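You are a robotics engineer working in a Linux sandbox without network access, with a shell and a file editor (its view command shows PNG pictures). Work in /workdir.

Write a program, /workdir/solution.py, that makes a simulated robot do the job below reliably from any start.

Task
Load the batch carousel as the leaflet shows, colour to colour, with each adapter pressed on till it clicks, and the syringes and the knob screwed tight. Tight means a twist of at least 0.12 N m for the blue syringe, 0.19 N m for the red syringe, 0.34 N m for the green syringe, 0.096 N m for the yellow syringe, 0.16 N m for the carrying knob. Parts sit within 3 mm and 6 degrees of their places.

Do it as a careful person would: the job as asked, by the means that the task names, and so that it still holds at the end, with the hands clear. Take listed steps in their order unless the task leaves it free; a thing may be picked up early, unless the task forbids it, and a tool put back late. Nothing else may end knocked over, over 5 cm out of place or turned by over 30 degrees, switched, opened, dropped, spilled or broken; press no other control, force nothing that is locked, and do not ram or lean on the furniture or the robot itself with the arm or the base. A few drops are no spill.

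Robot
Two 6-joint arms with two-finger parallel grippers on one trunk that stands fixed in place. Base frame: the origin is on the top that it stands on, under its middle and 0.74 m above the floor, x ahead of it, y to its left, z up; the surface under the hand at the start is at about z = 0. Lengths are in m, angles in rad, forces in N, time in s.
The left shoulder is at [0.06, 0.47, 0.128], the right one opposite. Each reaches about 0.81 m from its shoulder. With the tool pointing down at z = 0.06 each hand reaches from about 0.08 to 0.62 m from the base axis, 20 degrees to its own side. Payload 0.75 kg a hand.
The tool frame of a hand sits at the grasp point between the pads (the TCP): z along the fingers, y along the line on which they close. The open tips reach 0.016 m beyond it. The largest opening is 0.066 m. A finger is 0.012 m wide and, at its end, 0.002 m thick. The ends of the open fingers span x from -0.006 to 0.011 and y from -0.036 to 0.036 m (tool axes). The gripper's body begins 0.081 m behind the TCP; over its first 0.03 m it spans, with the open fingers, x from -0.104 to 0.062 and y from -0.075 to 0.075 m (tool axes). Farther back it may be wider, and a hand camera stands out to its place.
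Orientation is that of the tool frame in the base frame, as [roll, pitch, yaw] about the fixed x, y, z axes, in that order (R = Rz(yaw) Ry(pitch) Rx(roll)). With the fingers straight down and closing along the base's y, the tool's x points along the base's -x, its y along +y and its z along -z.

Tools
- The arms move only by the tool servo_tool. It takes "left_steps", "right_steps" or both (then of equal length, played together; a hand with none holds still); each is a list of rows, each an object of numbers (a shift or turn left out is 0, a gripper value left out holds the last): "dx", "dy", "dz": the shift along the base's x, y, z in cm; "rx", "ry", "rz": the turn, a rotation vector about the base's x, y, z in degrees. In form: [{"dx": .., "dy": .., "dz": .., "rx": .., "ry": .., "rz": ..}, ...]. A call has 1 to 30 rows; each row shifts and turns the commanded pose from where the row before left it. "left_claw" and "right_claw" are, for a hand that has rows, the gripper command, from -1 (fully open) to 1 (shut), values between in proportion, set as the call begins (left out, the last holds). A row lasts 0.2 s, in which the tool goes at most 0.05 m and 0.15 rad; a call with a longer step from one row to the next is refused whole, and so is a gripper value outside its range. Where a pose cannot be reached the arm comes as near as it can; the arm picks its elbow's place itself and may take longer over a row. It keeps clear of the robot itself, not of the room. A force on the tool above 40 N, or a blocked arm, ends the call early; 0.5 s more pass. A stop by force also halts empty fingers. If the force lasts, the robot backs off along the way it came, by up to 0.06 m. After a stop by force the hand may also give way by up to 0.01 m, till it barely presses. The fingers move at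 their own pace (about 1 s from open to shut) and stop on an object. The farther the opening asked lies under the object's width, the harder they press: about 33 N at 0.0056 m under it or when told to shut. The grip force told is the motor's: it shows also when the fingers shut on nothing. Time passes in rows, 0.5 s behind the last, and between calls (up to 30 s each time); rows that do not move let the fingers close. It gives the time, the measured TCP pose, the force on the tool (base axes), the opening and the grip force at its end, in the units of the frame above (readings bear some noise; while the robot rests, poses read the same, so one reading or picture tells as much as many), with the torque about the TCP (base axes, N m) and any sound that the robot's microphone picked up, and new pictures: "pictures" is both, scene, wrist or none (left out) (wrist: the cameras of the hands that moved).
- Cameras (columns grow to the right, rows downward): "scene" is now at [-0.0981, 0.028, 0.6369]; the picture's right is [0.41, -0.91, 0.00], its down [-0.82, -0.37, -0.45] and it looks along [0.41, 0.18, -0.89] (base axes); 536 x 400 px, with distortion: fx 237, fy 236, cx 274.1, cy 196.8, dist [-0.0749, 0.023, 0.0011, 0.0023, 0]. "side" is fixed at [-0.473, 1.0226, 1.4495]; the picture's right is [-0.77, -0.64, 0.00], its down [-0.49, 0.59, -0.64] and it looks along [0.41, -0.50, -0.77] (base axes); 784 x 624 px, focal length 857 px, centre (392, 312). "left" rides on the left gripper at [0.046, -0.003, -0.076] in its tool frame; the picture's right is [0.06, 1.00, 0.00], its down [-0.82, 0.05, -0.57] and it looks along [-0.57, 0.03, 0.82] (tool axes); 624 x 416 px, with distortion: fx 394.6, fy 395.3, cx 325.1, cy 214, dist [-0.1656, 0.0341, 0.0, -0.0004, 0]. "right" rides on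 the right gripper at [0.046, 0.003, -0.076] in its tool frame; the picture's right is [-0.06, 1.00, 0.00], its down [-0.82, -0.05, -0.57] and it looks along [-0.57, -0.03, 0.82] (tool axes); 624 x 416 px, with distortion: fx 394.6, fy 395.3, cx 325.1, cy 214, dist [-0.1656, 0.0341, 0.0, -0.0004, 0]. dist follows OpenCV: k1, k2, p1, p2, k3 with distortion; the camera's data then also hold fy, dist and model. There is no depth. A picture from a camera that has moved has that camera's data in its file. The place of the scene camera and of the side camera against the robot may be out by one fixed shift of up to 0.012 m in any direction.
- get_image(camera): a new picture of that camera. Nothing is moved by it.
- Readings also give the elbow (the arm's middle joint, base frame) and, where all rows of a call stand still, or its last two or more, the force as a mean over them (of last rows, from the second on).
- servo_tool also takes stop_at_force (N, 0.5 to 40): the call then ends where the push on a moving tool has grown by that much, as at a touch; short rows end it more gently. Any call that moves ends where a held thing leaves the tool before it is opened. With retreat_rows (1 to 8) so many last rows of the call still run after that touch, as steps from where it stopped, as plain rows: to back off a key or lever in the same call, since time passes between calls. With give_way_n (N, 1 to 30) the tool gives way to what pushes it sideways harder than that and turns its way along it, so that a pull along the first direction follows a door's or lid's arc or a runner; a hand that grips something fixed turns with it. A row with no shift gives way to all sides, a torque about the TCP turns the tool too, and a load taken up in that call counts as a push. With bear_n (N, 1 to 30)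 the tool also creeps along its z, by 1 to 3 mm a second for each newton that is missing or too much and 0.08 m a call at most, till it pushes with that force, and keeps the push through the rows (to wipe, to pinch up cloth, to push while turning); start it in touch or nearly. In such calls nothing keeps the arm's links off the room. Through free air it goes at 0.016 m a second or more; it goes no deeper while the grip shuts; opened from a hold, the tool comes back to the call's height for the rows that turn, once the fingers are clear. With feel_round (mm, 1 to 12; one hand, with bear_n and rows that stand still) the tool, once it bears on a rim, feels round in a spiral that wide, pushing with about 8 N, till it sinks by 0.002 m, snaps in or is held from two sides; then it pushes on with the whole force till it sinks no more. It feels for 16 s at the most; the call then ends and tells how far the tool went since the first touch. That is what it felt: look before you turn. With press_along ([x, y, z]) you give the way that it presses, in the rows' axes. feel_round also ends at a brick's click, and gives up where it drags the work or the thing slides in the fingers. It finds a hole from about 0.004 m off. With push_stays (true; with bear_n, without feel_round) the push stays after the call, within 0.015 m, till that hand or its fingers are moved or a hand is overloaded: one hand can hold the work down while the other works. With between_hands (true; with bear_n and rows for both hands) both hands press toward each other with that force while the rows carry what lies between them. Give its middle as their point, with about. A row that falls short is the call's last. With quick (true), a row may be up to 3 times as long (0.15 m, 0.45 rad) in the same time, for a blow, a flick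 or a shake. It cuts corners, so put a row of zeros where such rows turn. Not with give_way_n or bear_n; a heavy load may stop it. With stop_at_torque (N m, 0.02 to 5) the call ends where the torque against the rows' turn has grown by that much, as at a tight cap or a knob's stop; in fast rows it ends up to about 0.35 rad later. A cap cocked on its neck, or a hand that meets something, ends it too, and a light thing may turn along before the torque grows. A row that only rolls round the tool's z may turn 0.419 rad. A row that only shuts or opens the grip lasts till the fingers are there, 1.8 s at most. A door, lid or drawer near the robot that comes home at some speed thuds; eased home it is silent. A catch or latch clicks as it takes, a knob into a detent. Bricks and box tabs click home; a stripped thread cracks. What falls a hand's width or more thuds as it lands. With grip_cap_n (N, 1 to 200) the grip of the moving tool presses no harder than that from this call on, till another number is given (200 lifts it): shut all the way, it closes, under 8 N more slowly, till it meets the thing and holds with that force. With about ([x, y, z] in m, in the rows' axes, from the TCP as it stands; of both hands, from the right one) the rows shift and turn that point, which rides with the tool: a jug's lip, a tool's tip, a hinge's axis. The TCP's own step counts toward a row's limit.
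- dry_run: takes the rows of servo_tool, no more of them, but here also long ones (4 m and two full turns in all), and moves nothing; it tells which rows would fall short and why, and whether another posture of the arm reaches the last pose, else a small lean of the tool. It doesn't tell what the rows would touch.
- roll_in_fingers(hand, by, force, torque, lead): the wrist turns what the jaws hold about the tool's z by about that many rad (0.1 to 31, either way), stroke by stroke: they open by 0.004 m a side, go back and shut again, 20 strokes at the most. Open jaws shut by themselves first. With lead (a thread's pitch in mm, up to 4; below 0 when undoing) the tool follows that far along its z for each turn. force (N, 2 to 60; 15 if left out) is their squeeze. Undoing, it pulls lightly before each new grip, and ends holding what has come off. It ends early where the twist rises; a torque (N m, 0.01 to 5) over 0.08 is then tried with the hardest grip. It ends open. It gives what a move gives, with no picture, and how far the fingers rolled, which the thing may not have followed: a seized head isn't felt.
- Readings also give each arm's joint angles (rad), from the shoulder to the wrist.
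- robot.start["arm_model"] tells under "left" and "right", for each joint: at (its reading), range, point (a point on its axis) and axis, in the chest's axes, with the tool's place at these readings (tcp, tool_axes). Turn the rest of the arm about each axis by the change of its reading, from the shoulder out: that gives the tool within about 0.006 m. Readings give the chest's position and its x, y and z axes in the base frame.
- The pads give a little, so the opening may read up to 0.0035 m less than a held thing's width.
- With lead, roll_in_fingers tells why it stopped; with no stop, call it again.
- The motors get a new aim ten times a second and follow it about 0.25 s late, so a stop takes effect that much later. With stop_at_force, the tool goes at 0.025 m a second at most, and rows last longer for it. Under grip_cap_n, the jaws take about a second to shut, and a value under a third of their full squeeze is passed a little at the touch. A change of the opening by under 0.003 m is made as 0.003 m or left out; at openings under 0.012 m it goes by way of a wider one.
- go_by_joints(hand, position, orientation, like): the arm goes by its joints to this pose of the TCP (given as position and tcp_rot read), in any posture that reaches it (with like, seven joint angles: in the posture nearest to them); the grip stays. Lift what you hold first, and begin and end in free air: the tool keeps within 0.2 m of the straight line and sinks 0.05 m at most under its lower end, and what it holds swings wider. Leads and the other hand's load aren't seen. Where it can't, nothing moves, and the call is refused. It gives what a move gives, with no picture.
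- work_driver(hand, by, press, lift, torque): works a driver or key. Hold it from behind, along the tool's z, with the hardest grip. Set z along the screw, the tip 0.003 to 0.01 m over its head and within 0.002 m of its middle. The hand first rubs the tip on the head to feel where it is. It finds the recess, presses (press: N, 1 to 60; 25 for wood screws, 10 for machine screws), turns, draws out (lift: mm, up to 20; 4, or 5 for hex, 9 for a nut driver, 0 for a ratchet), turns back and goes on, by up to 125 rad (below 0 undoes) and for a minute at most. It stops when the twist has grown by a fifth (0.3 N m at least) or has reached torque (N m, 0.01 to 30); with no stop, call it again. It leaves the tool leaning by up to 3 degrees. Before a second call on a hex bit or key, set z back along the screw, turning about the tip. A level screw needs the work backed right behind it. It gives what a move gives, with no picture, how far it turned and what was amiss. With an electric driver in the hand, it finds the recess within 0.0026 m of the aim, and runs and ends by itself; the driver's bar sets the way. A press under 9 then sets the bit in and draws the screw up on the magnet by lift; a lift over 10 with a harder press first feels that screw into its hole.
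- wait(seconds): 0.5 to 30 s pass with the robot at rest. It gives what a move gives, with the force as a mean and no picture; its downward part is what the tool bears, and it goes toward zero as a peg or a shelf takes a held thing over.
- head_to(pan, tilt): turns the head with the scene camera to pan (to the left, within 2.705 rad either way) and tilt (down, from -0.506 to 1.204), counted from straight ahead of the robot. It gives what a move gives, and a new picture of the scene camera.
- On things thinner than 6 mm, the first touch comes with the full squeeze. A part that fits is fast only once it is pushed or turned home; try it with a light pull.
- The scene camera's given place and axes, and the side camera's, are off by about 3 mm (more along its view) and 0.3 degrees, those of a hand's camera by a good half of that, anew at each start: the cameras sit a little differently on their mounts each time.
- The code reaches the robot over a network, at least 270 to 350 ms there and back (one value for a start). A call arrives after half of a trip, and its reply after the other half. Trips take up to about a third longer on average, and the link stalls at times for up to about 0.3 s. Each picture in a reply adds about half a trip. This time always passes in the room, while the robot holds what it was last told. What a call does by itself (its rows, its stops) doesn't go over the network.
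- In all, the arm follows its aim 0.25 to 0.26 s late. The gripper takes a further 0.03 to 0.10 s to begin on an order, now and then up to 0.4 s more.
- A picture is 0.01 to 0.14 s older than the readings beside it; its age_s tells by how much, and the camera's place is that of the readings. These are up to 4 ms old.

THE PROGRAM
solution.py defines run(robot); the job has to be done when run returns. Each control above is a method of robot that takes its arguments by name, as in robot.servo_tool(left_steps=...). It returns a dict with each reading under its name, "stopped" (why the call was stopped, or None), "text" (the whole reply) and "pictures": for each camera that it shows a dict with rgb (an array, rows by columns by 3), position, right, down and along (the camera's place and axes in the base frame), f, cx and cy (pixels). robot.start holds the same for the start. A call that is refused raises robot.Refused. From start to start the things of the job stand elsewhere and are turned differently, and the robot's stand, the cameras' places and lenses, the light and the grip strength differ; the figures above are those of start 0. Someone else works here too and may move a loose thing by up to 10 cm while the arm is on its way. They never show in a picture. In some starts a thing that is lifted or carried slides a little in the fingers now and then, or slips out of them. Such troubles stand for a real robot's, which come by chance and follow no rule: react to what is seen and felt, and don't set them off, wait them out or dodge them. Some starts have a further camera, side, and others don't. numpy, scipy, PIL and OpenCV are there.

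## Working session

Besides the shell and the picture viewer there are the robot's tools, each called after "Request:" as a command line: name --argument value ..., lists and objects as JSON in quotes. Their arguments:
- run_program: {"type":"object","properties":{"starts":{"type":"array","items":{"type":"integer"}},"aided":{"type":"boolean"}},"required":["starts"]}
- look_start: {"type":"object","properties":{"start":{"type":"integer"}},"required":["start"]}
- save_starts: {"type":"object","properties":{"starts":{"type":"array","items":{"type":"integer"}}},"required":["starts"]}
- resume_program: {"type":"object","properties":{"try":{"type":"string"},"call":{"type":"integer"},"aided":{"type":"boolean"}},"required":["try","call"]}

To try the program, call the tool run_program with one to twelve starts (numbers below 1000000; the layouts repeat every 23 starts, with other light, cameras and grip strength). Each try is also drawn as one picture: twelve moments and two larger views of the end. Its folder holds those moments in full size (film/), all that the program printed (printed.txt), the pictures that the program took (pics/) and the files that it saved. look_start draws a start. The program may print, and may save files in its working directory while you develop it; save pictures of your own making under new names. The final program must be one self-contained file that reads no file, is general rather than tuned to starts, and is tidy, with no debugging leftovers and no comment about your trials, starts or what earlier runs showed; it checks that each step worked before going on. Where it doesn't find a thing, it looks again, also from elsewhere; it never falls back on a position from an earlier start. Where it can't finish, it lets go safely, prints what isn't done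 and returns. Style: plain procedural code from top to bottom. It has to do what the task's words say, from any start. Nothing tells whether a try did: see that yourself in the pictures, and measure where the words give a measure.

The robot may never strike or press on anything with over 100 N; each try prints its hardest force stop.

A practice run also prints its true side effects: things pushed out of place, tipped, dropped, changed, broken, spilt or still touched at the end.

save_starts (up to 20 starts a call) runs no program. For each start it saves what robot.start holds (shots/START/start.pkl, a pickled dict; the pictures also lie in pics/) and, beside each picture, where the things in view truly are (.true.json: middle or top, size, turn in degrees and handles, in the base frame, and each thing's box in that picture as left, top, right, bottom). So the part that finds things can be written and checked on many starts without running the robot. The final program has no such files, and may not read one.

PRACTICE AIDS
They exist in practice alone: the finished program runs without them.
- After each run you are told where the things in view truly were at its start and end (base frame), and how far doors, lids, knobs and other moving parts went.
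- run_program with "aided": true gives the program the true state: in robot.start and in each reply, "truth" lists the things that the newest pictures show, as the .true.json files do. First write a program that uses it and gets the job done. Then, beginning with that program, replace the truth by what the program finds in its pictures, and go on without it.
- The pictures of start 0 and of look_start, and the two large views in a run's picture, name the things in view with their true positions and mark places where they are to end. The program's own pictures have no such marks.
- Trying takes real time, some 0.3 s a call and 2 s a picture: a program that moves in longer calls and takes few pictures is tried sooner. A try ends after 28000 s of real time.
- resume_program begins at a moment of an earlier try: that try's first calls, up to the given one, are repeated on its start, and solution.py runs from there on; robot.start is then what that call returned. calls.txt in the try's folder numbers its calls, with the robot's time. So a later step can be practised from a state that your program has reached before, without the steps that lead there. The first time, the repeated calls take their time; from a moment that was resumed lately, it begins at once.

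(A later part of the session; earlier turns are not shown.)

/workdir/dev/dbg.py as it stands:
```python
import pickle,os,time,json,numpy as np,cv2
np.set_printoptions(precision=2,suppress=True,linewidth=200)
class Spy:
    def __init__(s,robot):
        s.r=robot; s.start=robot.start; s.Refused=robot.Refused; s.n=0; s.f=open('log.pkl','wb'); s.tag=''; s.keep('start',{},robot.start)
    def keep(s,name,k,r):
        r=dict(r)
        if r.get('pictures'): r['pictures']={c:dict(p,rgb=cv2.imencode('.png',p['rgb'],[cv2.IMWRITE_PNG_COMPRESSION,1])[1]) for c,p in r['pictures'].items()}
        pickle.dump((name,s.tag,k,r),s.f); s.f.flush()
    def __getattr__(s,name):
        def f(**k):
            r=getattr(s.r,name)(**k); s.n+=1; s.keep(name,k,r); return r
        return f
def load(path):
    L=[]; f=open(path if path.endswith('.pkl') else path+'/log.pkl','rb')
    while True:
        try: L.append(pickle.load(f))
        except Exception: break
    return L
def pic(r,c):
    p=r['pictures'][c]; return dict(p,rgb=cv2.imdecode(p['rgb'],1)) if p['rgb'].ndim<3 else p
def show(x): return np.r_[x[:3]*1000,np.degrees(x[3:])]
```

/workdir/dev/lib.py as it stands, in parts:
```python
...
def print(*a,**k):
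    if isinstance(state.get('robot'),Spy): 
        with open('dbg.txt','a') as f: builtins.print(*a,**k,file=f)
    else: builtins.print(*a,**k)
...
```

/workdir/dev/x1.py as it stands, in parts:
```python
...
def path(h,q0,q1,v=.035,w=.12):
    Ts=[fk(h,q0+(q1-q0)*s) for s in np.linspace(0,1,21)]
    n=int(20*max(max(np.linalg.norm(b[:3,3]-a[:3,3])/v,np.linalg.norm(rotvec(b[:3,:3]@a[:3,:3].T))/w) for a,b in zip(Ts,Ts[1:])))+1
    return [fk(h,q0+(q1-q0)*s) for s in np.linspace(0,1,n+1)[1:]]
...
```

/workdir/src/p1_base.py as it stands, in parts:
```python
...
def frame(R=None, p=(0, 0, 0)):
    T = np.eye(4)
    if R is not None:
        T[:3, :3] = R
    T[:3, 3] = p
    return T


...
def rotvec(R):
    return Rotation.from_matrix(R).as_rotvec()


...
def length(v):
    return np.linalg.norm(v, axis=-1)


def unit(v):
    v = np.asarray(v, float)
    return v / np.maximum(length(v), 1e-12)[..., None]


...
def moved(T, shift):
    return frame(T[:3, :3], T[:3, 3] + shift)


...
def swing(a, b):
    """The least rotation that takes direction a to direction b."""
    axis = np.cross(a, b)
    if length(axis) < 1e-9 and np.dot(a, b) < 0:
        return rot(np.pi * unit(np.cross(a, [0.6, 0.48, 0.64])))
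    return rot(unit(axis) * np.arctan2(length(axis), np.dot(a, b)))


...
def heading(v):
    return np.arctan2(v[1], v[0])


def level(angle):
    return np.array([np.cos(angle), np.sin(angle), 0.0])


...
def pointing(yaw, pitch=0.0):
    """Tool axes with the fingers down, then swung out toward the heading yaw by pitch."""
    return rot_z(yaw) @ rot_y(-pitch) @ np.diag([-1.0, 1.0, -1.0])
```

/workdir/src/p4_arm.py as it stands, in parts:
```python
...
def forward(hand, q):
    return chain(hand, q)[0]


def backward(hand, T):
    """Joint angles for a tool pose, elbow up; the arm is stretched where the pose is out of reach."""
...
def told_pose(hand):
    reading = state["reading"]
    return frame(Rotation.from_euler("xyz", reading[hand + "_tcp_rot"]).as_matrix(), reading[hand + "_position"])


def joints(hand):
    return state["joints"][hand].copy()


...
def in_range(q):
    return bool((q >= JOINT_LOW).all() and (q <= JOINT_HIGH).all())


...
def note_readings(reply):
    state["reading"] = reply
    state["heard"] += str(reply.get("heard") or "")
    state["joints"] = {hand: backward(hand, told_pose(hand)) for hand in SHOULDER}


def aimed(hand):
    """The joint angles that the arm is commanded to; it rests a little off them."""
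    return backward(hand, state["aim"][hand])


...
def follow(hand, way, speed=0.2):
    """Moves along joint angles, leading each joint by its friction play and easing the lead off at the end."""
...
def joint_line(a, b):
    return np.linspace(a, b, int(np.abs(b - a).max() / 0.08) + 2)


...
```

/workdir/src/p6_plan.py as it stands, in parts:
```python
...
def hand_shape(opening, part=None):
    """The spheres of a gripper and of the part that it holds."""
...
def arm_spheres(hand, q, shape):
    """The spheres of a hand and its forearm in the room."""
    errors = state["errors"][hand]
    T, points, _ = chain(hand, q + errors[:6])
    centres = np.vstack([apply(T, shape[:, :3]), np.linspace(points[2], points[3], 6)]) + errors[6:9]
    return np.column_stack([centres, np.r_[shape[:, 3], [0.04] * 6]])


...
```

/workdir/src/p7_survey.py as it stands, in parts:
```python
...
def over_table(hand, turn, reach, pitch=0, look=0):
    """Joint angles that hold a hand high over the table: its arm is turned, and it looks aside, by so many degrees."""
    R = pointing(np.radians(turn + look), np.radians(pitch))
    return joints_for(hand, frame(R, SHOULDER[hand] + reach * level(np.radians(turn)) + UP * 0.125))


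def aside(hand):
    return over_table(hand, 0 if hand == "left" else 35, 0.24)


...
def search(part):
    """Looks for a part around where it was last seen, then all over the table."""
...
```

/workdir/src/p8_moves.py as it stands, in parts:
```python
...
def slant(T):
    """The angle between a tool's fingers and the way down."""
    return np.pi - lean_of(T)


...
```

Request:
run_program --starts '[16]' --aided true

```text
start 16: the program ran to its end; ended at 1547 s after 704 calls; force stops 18, the hardest at 72 N; side effects: pressed on locker door2 with the arm or base; picture: runs/031_start16/film.png
truly, at the start (base frame, m): batch carousel middle [0.29, 0.19, 0.024], turned -90.0 degrees; blue vial cup middle [0.439, 0.202, 0.012], turned -92.0 degrees; blue vial middle [0.093, 0.233, 0.029], turned -170.0 degrees; red vial cup middle [0.127, 0.137, 0.012], turned -51.0 degrees; red vial middle [0.467, 0.463, 0.029], turned 17.0 degrees; green vial cup middle [0.143, 0.36, 0.012], turned 33.0 degrees; green vial middle [0.366, 0.398, 0.029], turned 130.0 degrees; yellow vial cup middle [0.433, 0.273, 0.012], turned -108.0 degrees; yellow vial middle [0.309, 0.356, 0.029], turned 28.0 degrees; blue vial adapter middle [0.243, -0.134, 0.015], turned -161.0 degrees; blue syringe middle [0.423, 0.143, 0.009], turned -162.0 degrees; red vial adapter middle [0.357, -0.08, 0.015], turned -38.0 degrees; red syringe middle [0.498, -0.136, 0.009], turned 162.0 degrees; green vial adapter middle [0.181, -0.075, 0.015], turned -160.0 degrees; green syringe middle [0.39, 0.053, 0.015], turned -17.0 degrees; yellow vial adapter middle [0.326, 0.017, 0.015], turned 108.0 degrees
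truly, at the end (base frame, m): batch carousel middle [0.294, 0.18, 0.024], turned -91.0 degrees; blue vial cup middle [0.248, 0.227, 0.03], turned -133.0 degrees; blue vial middle [0.093, 0.233, 0.029], turned -170.0 degrees; red vial cup middle [-0.011, 0.096, 0.012], turned -177.0 degrees; red vial middle [0.467, 0.463, 0.029], turned 17.0 degrees; green vial cup middle [0.142, 0.36, 0.012], turned 33.0 degrees; green vial middle [0.366, 0.398, 0.029], turned 130.0 degrees; yellow vial cup middle [0.236, 0.394, 0.012], turned -49.0 degrees; yellow vial middle [0.309, 0.356, 0.029], turned 28.0 degrees; blue vial adapter middle [0.243, -0.134, 0.015], turned -161.0 degrees; blue syringe middle [0.423, 0.143, 0.009], turned -162.0 degrees; red vial adapter middle [0.357, -0.08, 0.015], turned -38.0 degrees; red syringe middle [0.498, -0.136, 0.009], turned 162.0 degrees; green vial adapter middle [0.181, -0.075, 0.015], turned -160.0 degrees; green syringe middle [0.39, 0.053, 0.015], turned -17.0 degrees; yellow vial adapter middle [0.326, 0.017, 0.015], turned 108.0 degrees
8 the red cup stands on the rim', '331 the red cup stands on the rim', '344 the red cup stands on the rim', '357 the red cup stands on the rim', '370 the red cup stands on the rim', '394 the left arm was stopped: stopped in row 22 (left hand): the arm was blocked; the comm', '415 the left hand did not get hold of the green cup', '453 the left arm was stopped: stopped in row 5 (left hand): the force on the tool passed i', '504 the left hand did not get hold of the green cup', '518 the yellow cup could not be approached', '571 the left arm was stopped: stopped in row 6 (left hand): the force on the tool passed i', '641 the left arm was stopped: stopped in row 5 (left hand): the arm was blocked (upper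 arm', '643 the left arm was stopped: stopped in row 1 (left hand): the arm was blocked (upper arm', '644 the left arm was stopped: stopped in row 4 (left hand): the force on the tool passed i', '646 the left arm was stopped: stopped in row 4 (left hand): the force on the tool passed i', '647 the left arm was stopped: stopped in row 3 (left hand): the force on the tool passed i', '649 the left arm was stopped: stopped in row 4 (left hand): the force on the tool passed i', '653 the left arm was stopped: stopped in row 3 (left hand): the force on the tool passed i', '655 the left arm was stopped: stopped in row 4 (left hand): the force on the tool passed i', '657 the left arm was stopped: stopped in row 3 (left hand): the force on the tool passed i', '662 the left arm was stopped: stopped in row 4 (left hand): the force on the tool passed i', '664 the left arm was stopped: stopped in row 3 (left hand): the force on the tool passed i', '668 the left arm was stopped: stopped in row 3 (left hand): the force on the tool passed i', '670 the left arm was stopped: stopped in row 4 (left hand): the force on the tool passed i', '674 the left arm was stopped: stopped in row 3 (left hand): the force on the tool passed i', '676 the left arm was stopped: stopped in row 4 (left hand): the force on the tool passed i', '678 the left arm was stopped: stopped in row 3 (left hand): the force on the tool passed i', '682 the left arm was stopped: stopped in row 3 (left hand): the force on the tool passed i', '690 the left arm was stopped: stopped in row 3 (left hand): the arm was blocked (upper arm', '697 the left arm was stopped: stopped in row 3 (left hand): the arm was blocked (upper arm', '701 the left arm was stopped: stopped in row 3 (left hand): the force on the tool passed i']
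```

```bash
cd /workdir; cut -c1-200 runs/031_start16/dbg.txt | head -150
```

```text
calibrated left 7 0.57 1.7
calibrated right 4 0.22 2.6
missing [] sockets 4
knob 67 183
   see knob [ 2.6  6.1 -1. ] 13.5 84.0 0.4 92
   found knob [ 126. -135.   14.] 83.0 0.59
   see knob [-0.3 -0.1 -0.7] 13.2 84.0 0.88 155
   pick right cost 0.27 slant 6.0 open 32 79
   see knob [-0.  -0.1  2.3] 15.5 83.0 0.87 246
   held [ 0.5  0.2 -1.1 -0.  -0.  -0.8] 0.91 0.94 265 width 0.0154 33.1
   meet [221. -44. 178.] [111.  31.] 0.28 90
   held [ 0.   0.1 -0.1 -0.   0.3 -0.2] 0.87 0.85 259 width 0.0154 32.4
   air [ 0.2  2.2  0.9  1.  -0.7  0. ] 0.74 118
   air [ 0.2  0.  -0.1  0.8 -0.6  0. ] 0.65 159
   held [ 0.9  0.1 -0.3  0.3  0.7  0. ] 0.9 0.87 134 width 0.0278 33.2
   held [-0.1  0.  -0.   0.  -0.3 -0. ] 0.88 0.9 123 width 0.0278 33.1
   carousel [-0.2 -0.1 -0. ] [np.float64(0.9)] 391
   entered [-0.8 -0.   7.9] [1.0, -1.0, 0.7] 
   lowered [ 0.8 -0.1  6.6] [-2.5, 2.3, -0.3]  113
   carousel [ 0.2 -0.2 -0.2] [np.float64(0.73)] 715
   stroke [-2.0, 2.7, -0.3] 0.0278
   carousel [-0.1  0.3 -0.4] [np.float64(0.74)] 718
   stroke [-3.0, 3.7, 4.7] 0.0281
   carousel [ 0.2  0.6 -0.1] [np.float64(0.75)] 735
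   stroke [-1.0, 1.1, 5.1] 0.0281
   carousel [-0.4  0.1 -0. ] [np.float64(0.76)] 725
   stroke [3.4, -4.2, 3.8] 0.0281
   carousel [ 0.1 -0.4 -0.2] [np.float64(0.79)] 714
   stroke [-0.4, -2.5, 3.9] 0.0281
   carousel [-0.5 -0.2  0.3] [np.float64(0.84)] 714
   stroke [-1.0, 1.8, 1.8] 0.0284
   carousel [0.2 0.1 0.1] [np.float64(0.94)] 732
   stroke [0.1, 1.6, 2.6] 0.0287
   bottomed 6 -2.0 189
   twists [0.0, 0.08, 0.26, 0.36] 0.0287 0.0296  198
   carousel [-0.1 -0.1 -0.1] [np.float64(0.98)] 679
   seated knob [ 0.  -0.  -1.6  0.   0.  -0. ] 1.0 1.0 52 0.0
green cup 203 600
   see green cup [-0.1  0.2 -0.5] 12.5 0.0 0.97 139
   pick left cost 0.37 slant 0.0 open 56 205
   errs [16.3 16.2 16.1 16.1 16.  16.  14.1]
   see green cup [ 0.2 -0.   0. ] 12.5 0.0 0.93 160
   errs [24.5 24.4 24.3 24.3 24.6 25.4 26.3]
   width 0.0
the left hand did not get hold of the green cup
yellow cup 224 634
   see yellow cup [-0. -0. -0.] 13.0 0.0 0.0 0
   found yellow cup [443. 286.  11.] 180.0 0.87
   detour left 3 0.13 [ 5. 19.]
   see yellow cup [ 0.5 -0.   1.4] 12.5 180.0 0.95 56
   see yellow cup [-0.   0.1 -0.4] 12.1 180.0 0.89 82
   see yellow cup [ 2.5 -0.5 -1.2] 10.8 180.0 1.0 92
   detour left 3 0.14 [32. 27.]
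   see yellow cup [ 0. -0. -0.] 10.8 180.0 0.0 0
the yellow cup could not be approached
red cup 240 678
   detour left 3 0.16 [24. 53.]
   see red cup [ 0.8  1.5 -0.5] 12.5 0.0 1.0 36
   detour left 3 0.1 [16. 53.]
   see red cup [ 0.   0.3 -0.4] 12.1 0.0 0.99 82
   see red cup [-0.  -0.2  0.2] 12.3 0.0 0.98 130
   pick left cost 0.03 slant 0.0 open 56 248
   errs [12.1  7.2  2.1  1.5  1.7  2.1  1. ]
   see red cup [0.2 0.3 0. ] 12.3 0.0 0.99 195
   errs [8.7 5.4 2.5 2.5 2.7 1.6 2.2]
   held [-0.4 -2.  -0.4 -0.2 -0.1 -0. ] 0.99 0.99 158 width 0.0406 32.9
   detour left 3 0.56 [80. 24.]
   held [-1.3  0.3 -1.1 -0.4  8.3  0. ] 0.68 0.82 173 width 0.0403 31.2
   carousel [0.3 0.4 0. ] [np.float64(0.91)] 278
   errs [55.1 53.3 22.1 11.  10.7 11.  11.5]
   entered [ -7.4 -22.1  14.5] [-4.4, 3.3, 0.3] 
the red cup stands on the rim
red cup 281 775
   held [ 0.2 -0.2 -0.2 -0.6 -0.1  0. ] 0.83 0.77 143 width 0.04 31.2
   held [-0.2 -0.1  0.3 -0.4  0.   0. ] 0.87 0.89 144 width 0.04 31.4
   carousel [10.4  3.4 -0.1] [np.float64(0.45), np.float64(0.9)] 547
   errs [42.9 32.2 31.2 30.3 29.2 27.3 26.3]
   entered [ 21.3 -21.6  11.4] [-5.6, 3.9, -2.4] 
the red cup stands on the rim
red cup 294 805
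   held [ 0.   0.  -0.1 -0.1  0.3  0. ] 1.0 1.0 123 width 0.04 30.8
   held [-0.   0.  -0.  -0.   0.1  0. ] 0.98 0.99 122 width 0.04 30.7
   carousel [-0.7  0.3 -0.1] [np.float64(0.86)] 474
   errs [122.1  92.9  66.4  46.   31.1  21.3  15.4]
   entered [ -4.  -15.1   7.9] [1.8, -1.2, 12.4] 
the red cup stands on the rim
red cup 307 836
   held [ 0.2 -0.1 -0.   0.1  0.3 -0. ] 0.99 1.0 117 width 0.04 30.7
   held [-0.   0.1 -0.   0.1  0.2 -0. ] 0.98 0.99 131 width 0.04 30.5
   carousel [ 0.3 -0.1 -0. ] [np.float64(0.95)] 553
   errs [6.6 5.2 3.8 2.4 2.2 2.2 2.3]
   entered [ -2.8 -10.5   8. ] [-2.3, 2.0, 2.1] 
the red cup stands on the rim
red cup 320 863
   held [-0.  -0.  -0.1 -0.   0.3 -0. ] 0.99 0.99 123 width 0.04 31.0
   held [-0.1 -0.   0.2 -0.2  0.   0. ] 1.0 1.0 139 width 0.04 29.8
   carousel [ 0.2 -0.3  0. ] [np.float64(0.85)] 576
   errs [39.3 29.4 27.5 25.  22.8 21.1 20.7]
   entered [ 17.  -19.   12.5] [-2.0, 2.1, -0.5] 
the red cup stands on the rim
red cup 333 894
   held [ 0.1  0.  -0.1  0.2  0.2 -0. ] 1.0 1.0 132 width 0.04 30.9
   held [ 0.   0.  -0.   0.2  0.1 -0. ] 0.99 1.0 125 width 0.04 30.3
   carousel [-0.2 -0.1 -0. ] [np.float64(0.86)] 571
   errs [12.6  7.9  7.8  7.7  8.   7.6  8.1]
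   entered [  4.5 -16.9  10.6] [-5.5, 3.8, 0.6] 
the red cup stands on the rim
red cup 346 922
   held [-0. -0.  0.  0. -0. -0.] 0.99 0.99 137 width 0.04 30.3
   held [-0.  -0.  -0.  -0.   0.1 -0. ] 0.99 0.99 122 width 0.04 30.2
   carousel [-0.1  0.4  0.1] [np.float64(0.92)] 620
   errs [32.1 29.7 24.5 19.7 16.  12.3 10.6]
   entered [ -8.3 -10.7   7.9] [-3.0, 2.3, 3.9] 
the red cup stands on the rim
red cup 359 950
   held [ 0.  -0.1 -0.1 -0.1 -0.1  0. ] 1.0 1.0 135 width 0.04 30.3
   held [ 0.   0.   0.  -0.1  0.   0. ] 1.0 1.0 132 width 0.04 30.5
   carousel [ 0.2 -0.1 -0. ] [np.float64(0.92)] 589
   errs [14.3 10.2  9.4  8.7  7.6  8.2  5.6]
   entered [ 5.2 -7.7  8.7] [-5.7, 2.9, -1.9] 
the red cup stands on the rim
   set down [159. 140.   0.] 0.0 0.3
   detour left 3 0.83 [20. 42.]
   errs [84.2 44.1 53.  71.7 86.8 98.5 96.4]
blue cup 384 1015
   detour left 3 0.27 [ 8. 34.]
   see blue cup [-350.8  -73.2    0. ] 13.0 0.0 0.0 0
   detour left 3 0.17 [ 6. 53.]
   detour left 3 0.13 [  8. 179.]
the left arm was stopped: stopped in row 22 (left hand): the arm was blocked; the commanded pose is now the measured one
green cup 395 1040
   see green cup [-0.3  0.  -0. ] 12.5 0.0 0.98 123
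   pick left cost 0.37 slant 0.0 open 56 397
   errs [18.8 18.7 18.6 18.5 18.4 18.4 17.8]
   see green cup [ 0.2 -0.1 -0.1] 12.3 0.0 0.97 144
   errs [28.8 28.7 28.7 27.9 27.9 28.7 29.3]
   width 0.0
the left hand did not get hold of the green cup
yellow cup 416 1076
   found yellow cup [443. 286.  11.] 180.0 0.74
   see yellow cup [ 0.8 -0.4  0.5] 11.4 180.0 1.0 87
   see yellow cup [-1.  -0.   0.5] 11.9 180.0 0.89 85
   pick left cost 3.22 slant 30.0 open 56 423
   errs [25.5 13.8  7.8  5.1  4.8  4.9  3.3]
   see yellow cup [0.  0.  0.1] 12.1 180.0 1.0 160
   errs [18.1  7.4  4.   1.9  0.9]
   held [ 2.3  1.6  1.  -0.  -0.  -0. ] 0.99 0.99 133 width 0.0397 32.8
   set down [255. 359.  24.] 180.0 0.49
   detour left 3 0.24 [ 5. 26.]
   errs [75.8 75.8 75.9 75.9 75.9 76.  76. ]
```

View /workdir/runs/031_start16/film.png

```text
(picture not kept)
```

```bash
cd /workdir/dev; cat > t21.py <<'E'
from lib import *
run=sys.argv[1]; a,b=map(int,sys.argv[2].split('-')); h=sys.argv[3] if len(sys.argv)>3 else 'left'
L=load('/workdir/runs/'+run); state['heard']=''
note_readings(L[0][3]); T=told_pose(h); aim=frame(swing(T[:3,2],-UP)@T[:3,:3],T[:3,3])
for i,(n,t,k,r) in enumerate(L):
    if n!='servo_tool' or h+'_steps' not in k: continue
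    note_readings(r)
    for s in k[h+'_steps']:
        aim=frame(rot(np.radians([s.get(a,0) for a in('rx','ry','rz')]))@aim[:3,:3],aim[:3,3]+np.array([s.get(a,0) for a in('dx','dy','dz')])/100)
    if a<=i<=b:
        T=told_pose(h); txt=r['text'].split('\n')[0][:170]
        print(i,len(k[h+'_steps']),(T[:3,3]*1000).round(),'aim-told',((aim[:3,3]-T[:3,3])*1000).round(),np.degrees(rotvec(aim[:3,:3]@T[:3,:3].T)).round(1),'q',joints(h).round(2),r[h+'_contact_force'],txt)
    if r['stopped']: aim=told_pose(h)
E
python3 t21.py 031_start16 203-232; python3 - <<'E'
from lib import *
L=load('/workdir/runs/031_start16'); print(L[208][3]['text'][:1500]); print(L[208][3].keys())
E
```

```text
204 24 [138. 361.  92.] aim-told [ 0. -0. -3.] [ 0.2  0.1 -1.2] q [-0.87 -0.72  2.64 -0.06  1.2  -0.12] [-2.7, 2.1, -1.8] time: 606.6
206 1 [138. 361.  92.] aim-told [ 0. -0. -3.] [ 0.2  0.3 -1.1] q [-0.87 -0.72  2.64 -0.06  1.2  -0.13] [-1.2, 2.3, 1.8] time: 608.5
207 4 [137. 361.  80.] aim-told [-0.  0. -8.] [ 0.4  0.6 -0.9] q [-0.86 -0.67  2.66 -0.07  1.16 -0.1 ] [0.0, -0.7, 5.2] time: 609.5
208 7 [137. 361.  79.] aim-told [ -1.   3. -40.] [ 0.8  0.6 -0.1] q [-0.86 -0.67  2.66 -0.07  1.16 -0.1 ] [-0.4, -1.0, 5.4] time: 610.5
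209 9 [137. 361.  79.] aim-told [ -5.  10. -69.] [1.3 0.5 0.6] q [-0.86 -0.67  2.66 -0.07  1.16 -0.1 ] [-0.7, -0.6, 4.6] time: 611.5
210 9 [137. 361.  78.] aim-told [ -9.  17. -85.] [1.6 0.3 0.9] q [-0.86 -0.67  2.66 -0.07  1.16 -0.1 ] [-1.2, 0.1, 4.5] time: 612.5
211 9 [136. 361.  78.] aim-told [-13.  22. -96.] [1.8 0.2 1.2] q [-0.86 -0.67  2.66 -0.07  1.16 -0.1 ] [-0.3, 0.4, 4.9] time: 613.5
212 9 [136. 361.  78.] aim-told [ -16.   27. -104.] [2.  0.1 1.4] q [-0.86 -0.67  2.66 -0.07  1.16 -0.1 ] [-1.1, -0.5, 3.4] time: 614.5
213 9 [136. 361.  78.] aim-told [ -19.   31. -110.] [2.2 0.  1.6] q [-0.86 -0.67  2.66 -0.07  1.16 -0.1 ] [-1.4, 0.3, 4.2] time: 615.5
214 9 [139. 360.  74.] aim-told [ -23.   35. -111.] [3.1 0.6 1.6] q [-0.85 -0.66  2.68 -0.07  1.13 -0.09] [-4.2, 3.1, 0.6] time: 618.2
216 10 [138. 362.  73.] aim-told [ -41.   59. -134.] [4.5 0.7 2.3] q [-0.85 -0.67  2.68 -0.07  1.13 -0.09] [6.2, -4.5, 1.9] time: 620.0
217 9 [138. 362.  73.] aim-told [ -61.   88. -145.] [6.2 0.5 2.9] q [-0.85 -0.67  2.68 -0.07  1.13 -0.09] [5.4, -5.0, 1.8] time: 621.0
218 11 [138. 362.  73.] aim-told [-116.  148. -129.] [20.1 12.6  2.7] q [-0.85 -0.67  2.68 -0.07  1.12 -0.09] [5.4, -4.5, 1.2] time: 622.1
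219 9 [138. 362.  72.] aim-told [-124.  160. -125.] [21.  12.4  2.9] q [-0.85 -0.67  2.68 -0.07  1.12 -0.09] [5.2, -4.7, 1.4] time: 623.1
220 9 [139. 362.  73.] aim-told [-126.  163. -123.] [21.6 12.9  3.2] q [-0.85 -0.67  2.68 -0.07  1.12 -0.09] [-3.9, 3.2, 0.9] time: 625.7
221 9 [139. 361.  75.] aim-told [-126.  164. -122.] [21.8 13.1  3.3] q [-0.86 -0.67  2.68 -0.07  1.13 -0.1 ] [-1.7, 3.9, -1.2] time: 628.3
222 9 [139. 362.  76.] aim-told [-127.  165. -121.] [22.  13.2  3.5] q [-0.85 -0.68  2.67 -0.07  1.14 -0.1 ] [-2.2, 4.5, -1.6] time: 630.9
223 1 [140. 362.  76.] aim-told [-129.  165. -121.] [22.  13.1  3.5] q [-0.84 -0.67  2.67 -0.07  1.14 -0.08] [0.0, 0.0, -0.4] time: 632.5
225 14 [387. 198.  74.] aim-told [-128.  165. -117.] [24.6 -5.1 -7. ] q [-0.49  0.51  1.45 -0.45  1.52  1.02] [-10.6, 6.2, -0.5] time: 638.1
226 1 [388. 199.  74.] aim-told [-129.  165. -117.] [24.5 -5.  -7. ] q [-0.49  0.52  1.45 -0.45  1.52  1.02] [-7.2, 4.5, -0.5] time: 639.9
228 17 [477. 218. 150.] aim-told [-130.  167. -118.] [ 11.6 -24.3  -3.1] q [-0.6   0.71  0.78  0.16  1.93  1.8 ] [-17.8, 12.2, -5.3] time: 644.7
230 9 [337. 277.  94.] aim-told [-129.  166. -117.] [ 17.1 -19.8   6.6] q [-0.52  0.02  2.02 -0.17  1.1   1.68] [6.8, -3.6, -0.7] time: 649.6
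231 8 [449. 215. 116.] aim-told [-127.  166. -114.] [ 13.7 -21.8   8.2] q [-0.6   0.31  1.54  0.05  1.16  1.59] [-8.5, 5.7, -3.1] time: 652.0
time: 610.5
left_position: [0.1367, 0.3606, 0.0787]
left_tcp_rot: [-3.077, -0.019, 2.414]
left_contact_force: [-0.4, -1.0, 5.4]
left_ft_torque: [0.22, 0.05, -0.01]
left_width: 0.0557
left_grasp_force: 0.1
left_joint angles: [0.857, -0.667, 0.0, 2.658, 0.073, 1.162, 0.099]
left_elbow: [-0.031, 0.575, 0.4007]
left hand out of reach, approached as far as the arm can: row 1 (row 1: the arm would meet the robot's body; short by 0.009 m and 0.017 rad)
right_position: [0.2349, -0.3466, 0.2536]
right_tcp_rot: [-3.105, -0.026, -2.548]
right_contact_force: [-0.4, 0.2, 0.1]
right_ft_torque: [0.0, 0.01, 0.0]
right_width: 0.0296
right_grasp_force: 0.1
right_joint angles: [0.648, -0.456, 0.0, 1.929, -0.035, 1.698, 0.049]
right_elbow: [-0.0029, -0.5171, 0.4239]
left joints allow a turn about the tool's z of: [0.698, 0.0]
chest position: [0.0001, -0.0001, 0.1281]
chest axes: [[1.0, 0.0, 0.0], [0.0, 1.0, 0.0], [0.0, 0.0, 1.0]]
head pan, tilt: [0.4, 1.098]
dict_keys(['stopped', 'text', 'time', 'left_position', 'left_tcp_rot', 'left_contact_force', 'left_ft_torque', 'left_width', 'left_grasp_force', 'left_joint angles', 'left_elbow', 'left hand out of reach, approached as far as the arm can', 'right_position', 'right_tcp_rot', 'right_contact_force', 'right_ft_torque', 'right_width', 'right_grasp_force', 'right_joint angles', 'right_elbow', "left joints allow a turn about the tool's z of", 'chest position', 'chest axes', 'head pan, tilt', 'truth', 'pictures'])
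```

```bash
cd /workdir; cat > solution.py <<'E'
import sys; sys.path.insert(0,'/workdir/dev')
from lib import *
def rows_for(hand,way):
    a=state['aim'][hand]; out=[]
    for b in way:
        st=np.r_[(b[:3,3]-a[:3,3])*100,np.degrees(rotvec(b[:3,:3]@a[:3,:3].T))]; out.append(dict(zip(("dx","dy","dz","rx","ry","rz"),st.tolist()))); a=b
    return out
def run(robot):
    state.update(robot=robot,heard='',aim={},errors={h:np.zeros(15) for h in SHOULDER},troubles=[])
    note_readings(robot.start)
    for hand in ("right","left"):
        T=told_pose(hand); state["aim"][hand]=frame(swing(T[:3,2],-UP)@T[:3,:3],T[:3,3]); follow(hand,joint_line(joints(hand),aside(hand)))
    R=np.random.default_rng(0); out=[]
    follow('left',joint_line(joints('left'),over_table('left',-50,0.24)))
    while len(out)<330:
        az=np.radians(R.uniform(-125,0)); z=R.choice([0.02,0.035,0.06,0.1,0.16,0.22])
        tilt=np.radians(R.choice([0,0,15,30,45])); td=R.uniform(-np.pi,np.pi); spin=R.uniform(-2.6,2.6)
        Rm=rot(level(td)*tilt)@pointing(az+spin)
        way=[frame(Rm,SHOULDER['left']*[1,1,0]+r*level(az)+UP*z) for r in np.arange(0.32,0.075,-0.01)]
        qs=[backward('left',T) for T in way]; ok=[in_range(q) for q in qs]
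        n=ok.index(False) if False in ok else len(ok)
        if n<8: continue
        way=way[:n]; q0=aimed('left')
        lead=[forward('left',q) for q in np.linspace(q0,qs[0],6)[1:-1]]
        try: r=robot.dry_run(left_steps=rows_for('left',lead+way))
        except robot.Refused as e: print('ref',e); continue
        out.append((way,r['text']))
    pickle.dump(out,open('dry.pkl','wb'))
    for w,t in out[:3]: print(t[:400])
E
```

```text
(no output)
```

Request:
run_program --starts '[16]' --aided true

```text
start 16: the program ran to its end; ended at 104 s after 333 calls; force stops 0; side effects: none; picture: runs/032_start16/film.png
truly, at the start (base frame, m): batch carousel middle [0.29, 0.19, 0.024], turned -90.0 degrees; blue vial cup middle [0.439, 0.202, 0.012], turned -92.0 degrees; blue vial middle [0.093, 0.233, 0.029], turned -170.0 degrees; red vial cup middle [0.127, 0.137, 0.012], turned -51.0 degrees; red vial middle [0.467, 0.463, 0.029], turned 17.0 degrees; green vial cup middle [0.143, 0.36, 0.012], turned 33.0 degrees; green vial middle [0.366, 0.398, 0.029], turned 130.0 degrees; yellow vial cup middle [0.433, 0.273, 0.012], turned -108.0 degrees; yellow vial middle [0.309, 0.356, 0.029], turned 28.0 degrees; blue vial adapter middle [0.243, -0.134, 0.015], turned -161.0 degrees; blue syringe middle [0.423, 0.143, 0.009], turned -162.0 degrees; red vial adapter middle [0.357, -0.08, 0.015], turned -38.0 degrees; red syringe middle [0.498, -0.136, 0.009], turned 162.0 degrees; green vial adapter middle [0.181, -0.075, 0.015], turned -160.0 degrees; green syringe middle [0.39, 0.053, 0.015], turned -17.0 degrees; yellow vial adapter middle [0.326, 0.017, 0.015], turned 108.0 degrees
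truly, at the end (base frame, m): batch carousel middle [0.29, 0.19, 0.024], turned -90.0 degrees; blue vial cup middle [0.439, 0.202, 0.012], turned -92.0 degrees; blue vial middle [0.093, 0.233, 0.029], turned -170.0 degrees; red vial cup middle [0.127, 0.137, 0.012], turned -51.0 degrees; red vial middle [0.467, 0.463, 0.029], turned 17.0 degrees; green vial cup middle [0.143, 0.36, 0.012], turned 33.0 degrees; green vial middle [0.366, 0.398, 0.029], turned 130.0 degrees; yellow vial cup middle [0.433, 0.273, 0.012], turned -108.0 degrees; yellow vial middle [0.309, 0.356, 0.029], turned 28.0 degrees; blue vial adapter middle [0.243, -0.134, 0.015], turned -161.0 degrees; blue syringe middle [0.423, 0.143, 0.009], turned -162.0 degrees; red vial adapter middle [0.357, -0.08, 0.015], turned -38.0 degrees; red syringe middle [0.498, -0.136, 0.009], turned 162.0 degrees; green vial adapter middle [0.181, -0.075, 0.015], turned -160.0 degrees; green syringe middle [0.39, 0.053, 0.015], turned -17.0 degrees; yellow vial adapter middle [0.326, 0.017, 0.015], turned 108.0 degrees
left hand would fall short: row 29 (row 29: the arm would meet the robot's body; short by 0.008 m and 0.0 rad; no clear posture reaches the last pose from here)
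left hand would fall short: row 27, 28, 29 (row 27: the arm would meet the robot's body; short by 0.009 m and 0.0 rad; no clear posture reaches the last pose from here)
left hand would fall short: row 27, 28, 29 (row 27: the arm would meet the robot's body; short by 0.005 m and 0.0 rad; no clear posture reaches the last pose from here)
```

```bash
cd /workdir/dev; cat > t22.py <<'E'
from lib import *
import re,collections
D=pickle.load(open('/workdir/runs/032_start16/dry.pkl','rb'))
state['errors']={h:np.zeros(15) for h in SHOULDER}
C=collections.Counter(); B=[]; OK=[]
for way,t in D:
    m=re.search(r'\(row (\d+): ([^;]*); short by ([\d.]+)',t)
    if not m: C['none:'+t[:30]]+=1; OK.append(way[-1]); continue
    i=int(m[1])-5; C[m[2]]+=1
    if i<1: print('early',t[:150]); continue
    T=moved(way[i],unit(way[i-1][:3,3]-way[i][:3,3])*float(m[3])); B.append((T,m[2]))
print(C)
pickle.dump((B,OK),open('/tmp/B.pkl','wb'))
rows=[]
for T,why in B:
    q=backward('left',T); d=T[:3,3]-SHOULDER['left']*[1,1,0]
    rows.append([d[2]*1000,np.degrees(slant(T)),length(d[:2])*1000,np.degrees(heading(d)),*q[1:]])
rows=np.array(rows); v=rows[rows[:,1]<1]; v=v[np.lexsort((v[:,-1],v[:,0]))]
for r in v[::2]: print(r[[0,2,3]].round(),r[4:].round(2))
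E
python3 t22.py
```

```text
early left hand would fall short: row 5, 6, 7, 8, 9, 10, 24, 25, 26, 27, 28, 29 (row 5: the arm would meet the robot's body; short by 0.075 m and 0.157 rad;
early left hand would fall short: row 5, 28, 29 (row 5: the arm would meet the robot's body; short by 0.009 m and 0.052 rad; no clear posture reaches the la
early left hand would fall short: row 5, 6, 24, 25, 26, 27, 28, 29 (row 5: the arm would meet the robot's body; short by 0.027 m and 0.105 rad; no clear pos
early left hand would fall short: row 4, 5, 6, 7, 8, 23, 24, 25, 26, 27, 28, 29 (row 4: the arm would meet the robot's body; short by 0.031 m and 0.07 rad; 
Counter({"the arm would meet the robot's body": 223, 'none:every row is in reach': 106, "the arm can't take that pose from this posture": 1})
[ 20. 165. -50.] [-0.36  2.71  0.    0.79 -2.39]
[ 20. 170. -86.] [-0.34  2.69  0.    0.79 -1.62]
[  20.  174. -121.] [-0.32  2.68  0.    0.79 -0.77]
[ 20. 158. -83.] [-0.39  2.73  0.    0.8  -0.56]
[ 20. 150. -17.] [-0.42  2.75  0.    0.81 -0.35]
[ 20. 165. -20.] [-0.36  2.71  0.    0.79  0.53]
[  20.  165. -115.] [-0.36  2.71  0.    0.79  0.62]
[ 20. 163. -71.] [-0.37  2.71  0.    0.8   0.7 ]
[  20.  179. -118.] [-0.3   2.66  0.    0.78  1.82]
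[ 35. 162. -65.] [-0.43  2.69  0.    0.88 -2.2 ]
[ 35. 180. -34.] [-0.35  2.63  0.    0.86 -1.89]
[ 35. 166. -74.] [-0.41  2.68  0.    0.87 -1.83]
[ 35. 171. -93.] [-0.39  2.66  0.    0.87 -1.79]
[ 35. 176. -30.] [-0.37  2.65  0.    0.86 -1.63]
[ 35. 178. -38.] [-0.36  2.64  0.    0.86 -0.91]
[ 35. 154. -16.] [-0.46  2.71  0.    0.89 -0.49]
[ 35. 154. -60.] [-0.46  2.71  0.    0.89 -0.37]
[ 35. 130. -23.] [-0.57  2.78  0.    0.93 -0.1 ]
[ 35. 141. -24.] [-0.52  2.75  0.    0.91  0.14]
[ 35. 162.  -0.] [-0.43  2.69  0.    0.88  0.56]
[ 35. 166. -54.] [-0.41  2.68  0.    0.87  0.84]
[ 35. 177. -30.] [-0.36  2.64  0.    0.86  0.9 ]
[ 35. 178. -98.] [-0.36  2.64  0.    0.86  1.13]
[ 35. 169. -93.] [-0.4   2.67  0.    0.87  1.43]
[  35.  176. -120.] [-0.37  2.65  0.    0.86  1.75]
[ 35. 165. -11.] [-0.41  2.68  0.    0.88  2.23]
[ 35. 168. -65.] [-0.4   2.67  0.    0.87  2.38]
[ 35. 167. -55.] [-0.4   2.67  0.    0.87  2.46]
[ 60. 157.  -9.] [-0.52  2.65  0.    1.02 -2.4 ]
[ 60. 156. -96.] [-0.53  2.65  0.    1.02 -0.92]
[  60.  145. -116.] [-0.58  2.68  0.    1.04  0.52]
[  60.  170. -114.] [-0.47  2.61  0.    1.    1.2 ]
[ 60. 156. -73.] [-0.53  2.65  0.    1.02  2.01]
[100. 106. -22.] [-0.85  2.66  0.    1.33 -2.02]
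[ 100.  148. -118.] [-0.65  2.57  0.    1.22 -1.96]
[100. 108. -19.] [-0.84  2.66  0.    1.32 -1.42]
[100. 119. -67.] [-0.78  2.64  0.    1.29 -1.02]
[100.  91. -25.] [-0.93  2.69  0.    1.38 -0.53]
[ 100.  128. -110.] [-0.74  2.62  0.    1.27  0.25]
[100. 105. -21.] [-0.85  2.66  0.    1.33  1.56]
[ 100.  150. -116.] [-0.64  2.57  0.    1.21  1.61]
[100. 138. -84.] [-0.69  2.6   0.    1.24  1.75]
[100. 112. -67.] [-0.82  2.65  0.    1.31  2.14]
[100.  88. -45.] [-0.94  2.69  0.    1.39  2.51]
```

```bash
cd /workdir/dev; cat > t23.py <<'E'
from lib import *
B,OK=pickle.load(open('/tmp/B.pkl','rb')); state['errors']={h:np.zeros(15) for h in SHOULDER}
B=[T for T,w in B if 'body' in w]; S=SHOULDER['left']
sh=hand_shape(.066)
def gap(T,H,kind,sel=slice(None)):
    s=arm_spheres('left',backward('left',T),sh)[sel]; r=length(s[:,:2]-S[:2]); dz=np.maximum(s[:,2]-H,0)
    return (np.hypot(r,dz)-s[:,3]).min()
for H in (0.03,0.06,0.08,0.1,0.128,0.16):
    g=np.array([gap(T,H,0) for T in B]); o=np.array([gap(T,H,0) for T in OK]); print(H,np.percentile(g*1000,[0,10,50,90,97,100]).round(),'ok',np.percentile(o*1000,[0,10,50]).round())
H=.08
g=np.array([gap(T,H,0) for T in B])
for i in np.argsort(-g)[:14]:
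    T=B[i]; d=T[:3,3]-S*[1,1,0]; q=backward('left',T); print(round(g[i]*1000),round(d[2]*1000),round(length(d[:2])*1000),round(np.degrees(heading(d))),round(np.degrees(slant(T))),q.round(2))
E
python3 t23.py
```

```text
0.03 [ 86.  97. 117. 124. 127. 167.] ok [ 96. 123. 175.]
0.06 [ 71.  79. 106. 117. 119. 161.] ok [ 82.  96. 146.]
0.08 [ 61.  70. 101. 113. 117. 159.] ok [ 75.  79. 128.]
0.1 [ 51.  62.  98. 110. 117. 159.] ok [ 61.  64. 111.]
0.128 [ 32.  52.  94. 109. 117. 159.] ok [41. 48. 88.]
0.16 [ 22.  44.  91. 109. 117. 159.] ok [19. 31. 63.]
159 35 195 -121 45 [-2.55  0.16  2.32  0.44  1.36  1.7 ]
121 60 135 -13 45 [-0.58  0.01  2.42  0.24  1.48 -0.55]
120 20 151 -28 45 [-0.61  0.21  2.33  0.1   1.38  0.56]
120 20 141 -8 45 [ 0.08  0.18  2.39 -0.17  1.35  0.87]
119 35 155 -40 45 [-0.73  0.18  2.3   0.02  1.45  1.39]
118 60 149 -10 45 [ 0.08  0.06  2.34 -0.19  1.51  1.26]
118 20 165 -110 15 [-1.68 -0.23  2.63 -0.25  0.93  1.05]
117 60 150 -13 45 [-0.78 -0.03  2.46  0.41  1.41 -0.12]
117 20 266 -123 45 [-2.57 -0.11  2.82  1.76  0.59  1.85]
117 100 127 -123 45 [-1.86 -0.11  2.37 -0.19  1.64  0.69]
116 60 152 -23 30 [-0.48 -0.11  2.41  0.06  1.36 -2.25]
116 35 142 -43 45 [-0.58  0.14  2.37 -0.12  1.42  0.93]
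116 35 178 -38 0 [-0.66 -0.36  2.64  0.    0.86 -0.89]
116 20 152 -60 15 [-1.15 -0.21  2.6   0.09  0.99 -0.75]
```

```bash
cd /workdir/dev; cat > t23.py <<'E'
from lib import *
from scipy.optimize import differential_evolution
B,OK=pickle.load(open('/tmp/B.pkl','rb')); state['errors']={h:np.zeros(15) for h in SHOULDER}
S=SHOULDER['left']; B=[T for T,w in B if 'body' in w and np.degrees(heading(T[:3,3]-S))>-112]
sh=hand_shape(.066)
def prep(Ts):
    s=np.array([arm_spheres('left',backward('left',T),sh) for T in Ts]); return length(s[...,:2]-S[:2]),s[...,2],s[...,3]
P=prep(B); O=prep(OK)
def gaps(x,P):
    r,z,rad=P
    return np.min([(np.hypot(r,z-h)-R-rad).min(1) for h,R in x.reshape(-1,2)],axis=0)
def loss(x):
    g=gaps(x,P)*1000; o=gaps(x,O)*1000
    return np.sum(np.abs(g))+0.3*np.maximum(-o,0).sum()
for n in (1,2,3):
    x=differential_evolution(loss,[(-.1,.25),(0,.2)]*n,seed=1,maxiter=150,popsize=15).x
    g=gaps(x,P); print(n,(x*1000).round(),np.percentile(g*1000,[0,5,25,50,75,95,100]).round(1),np.percentile(gaps(x,O)*1000,[0,10]).round())
for i in list(np.argsort(-g)[:5])+list(np.argsort(g)[:5]):
    T=B[i]; d=T[:3,3]-S*[1,1,0]; q=backward('left',T); print(round(g[i]*1000),round(d[2]*1000),round(length(d[:2])*1000),round(np.degrees(heading(d))),round(np.degrees(slant(T))),q.round(2))
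az=np.array([np.degrees(heading(T[:3,3]-S)) for T in B])
for a in range(-112,0,14): print(a,np.percentile(g[(az>a)&(az<a+14)]*1000,[10,50,90]).round(1))
E
python3 t23.py
```

```text
1 [ -3. 130.] [-30.3 -17.   -6.2   0.2   5.4  11.8  51.5] [-12.  24.]
2 [178.  22.  -8. 132.] [-32.4 -16.2  -5.5   0.3   5.5  10.7  17.9] [-15.  -0.]
3 [173.  24.  -8. 132.  11.   6.] [-32.2 -16.5  -5.6  -0.    5.5  10.7  17.9] [-14.   0.]
18 100 128 -110 0 [-1.93 -0.74  2.62  0.    1.27  0.25]
15 160 121 -64 45 [ 0.18 -0.82  2.65 -0.64  1.78  2.06]
15 100 151 -35 15 [-0.28 -0.73  2.64 -0.27  1.17 -1.  ]
15 160 84 -23 30 [ 0.56 -0.81  2.53 -0.36  1.8   1.62]
15 100 145 -41 15 [-0.73 -0.91  2.7   0.01  1.08 -0.86]
-32 20 118 -59 45 [-1.37  0.11  2.49  0.21  1.31 -0.36]
-27 20 138 -74 45 [-1.63  0.15  2.43  0.24  1.32 -2.48]
-23 20 144 -11 45 [ 0.23  0.14  2.45 -0.31  1.3   2.67]
-18 20 135 -68 30 [-0.8  -0.1   2.59 -0.28  1.13  1.24]
-18 100 88 -45 0 [-0.79 -0.94  2.69  0.    1.39  2.51]
-112 [-7.9  1.8  9.8]
-98 [-9.4  0.7  5.8]
-84 [-17.3  -1.8   6.3]
-70 [-11.4  -1.9   6.1]
-56 [-11.4  -1.3   6.3]
-42 [-5.4  4.2 10.7]
-28 [-14.4   2.1   9. ]
-14 [-12.3  -0.8  10. ]
```

```bash
cd /workdir/dev; cat > t24.py <<'E'
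from lib import *
B,OK=pickle.load(open('/tmp/B.pkl','rb')); S=SHOULDER['left']*[1,1,0]
B=np.array([moved(T,-S) for T,w in B if 'body' in w and np.degrees(heading(T[:3,3]-S))>-112]); OK=np.array([moved(T,-S) for T in OK])
def gaps(x,Ts,n,each=False):
    H=x[0]; out=[]
    for a,b,c,r in x[1:].reshape(n,4):
        g=[]
        for s in (1,-1):
            p=Ts[:,:3,:3]@np.array([a,s*b,c])+Ts[:,:3,3]
            g.append(np.hypot(length(p[:,:2]),np.maximum(p[:,2]-H,0))-r)
        out.append(np.minimum(*g))
    return np.array(out) if each else np.min(out,axis=0)
R=np.random.default_rng(0)
for n in (2,3,4,5):
    best=None
    for k in range(60):
        x0=np.r_[R.uniform(0,.1),np.column_stack([R.normal(0,.03,n),R.uniform(0,.05,n),R.uniform(-.15,.01,n),R.uniform(.1,.14,n)]).ravel()]
        f=least_squares(lambda x:np.r_[gaps(x,B,n),np.minimum(gaps(x,OK,n),0)]*1000,x0,loss='soft_l1',max_nfev=60,x_scale=.01)
        if best is None or f.cost<best.cost: best=f
    x=best.x; g=gaps(x,B,n); print(n,round(x[0]*1000),(x[1:].reshape(n,4)*1000).round().tolist(),np.percentile(g*1000,[0,5,25,50,75,95,100]).round(1),np.bincount(gaps(x,B,n,True).argmin(0)))
E
time python3 t24.py
```

```text
2 8 [[-5.0, 32.0, -71.0, 170.0], [8.0, 41.0, -9.0, 138.0]] [-22.8 -14.8  -4.3   0.3   4.1  13.7  41.2] [ 54 139]
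3 2 [[-5.0, 32.0, -68.0, 172.0], [8.0, 45.0, -17.0, 141.0], [10.0, 19.0, 24.0, 117.0]] [-24.9 -10.4  -3.8   0.1   4.2  16.1  45.5] [ 53 109  31]
4 2 [[-5.0, 32.0, -69.0, 173.0], [7.0, 44.0, -18.0, 143.0], [22.0, 5.0, 1.0, 114.0], [10.0, 19.0, 24.0, 118.0]] [-25.3 -10.6  -4.    0.    4.5  15.9  45.8] [ 48 115   0  30]
5 2 [[9.0, 17.0, 24.0, 118.0], [13.0, 36.0, -119.0, 179.0], [-9.0, 36.0, -61.0, 164.0], [-14.0, 40.0, -148.0, 133.0], [6.0, 44.0, -19.0, 143.0]] [-24.4 -10.9  -3.9   0.1   4.2  13.8  45.6] [ 31  15  30   0 117]
real	0m44.652s
user	0m44.546s
sys	0m0.044s
```

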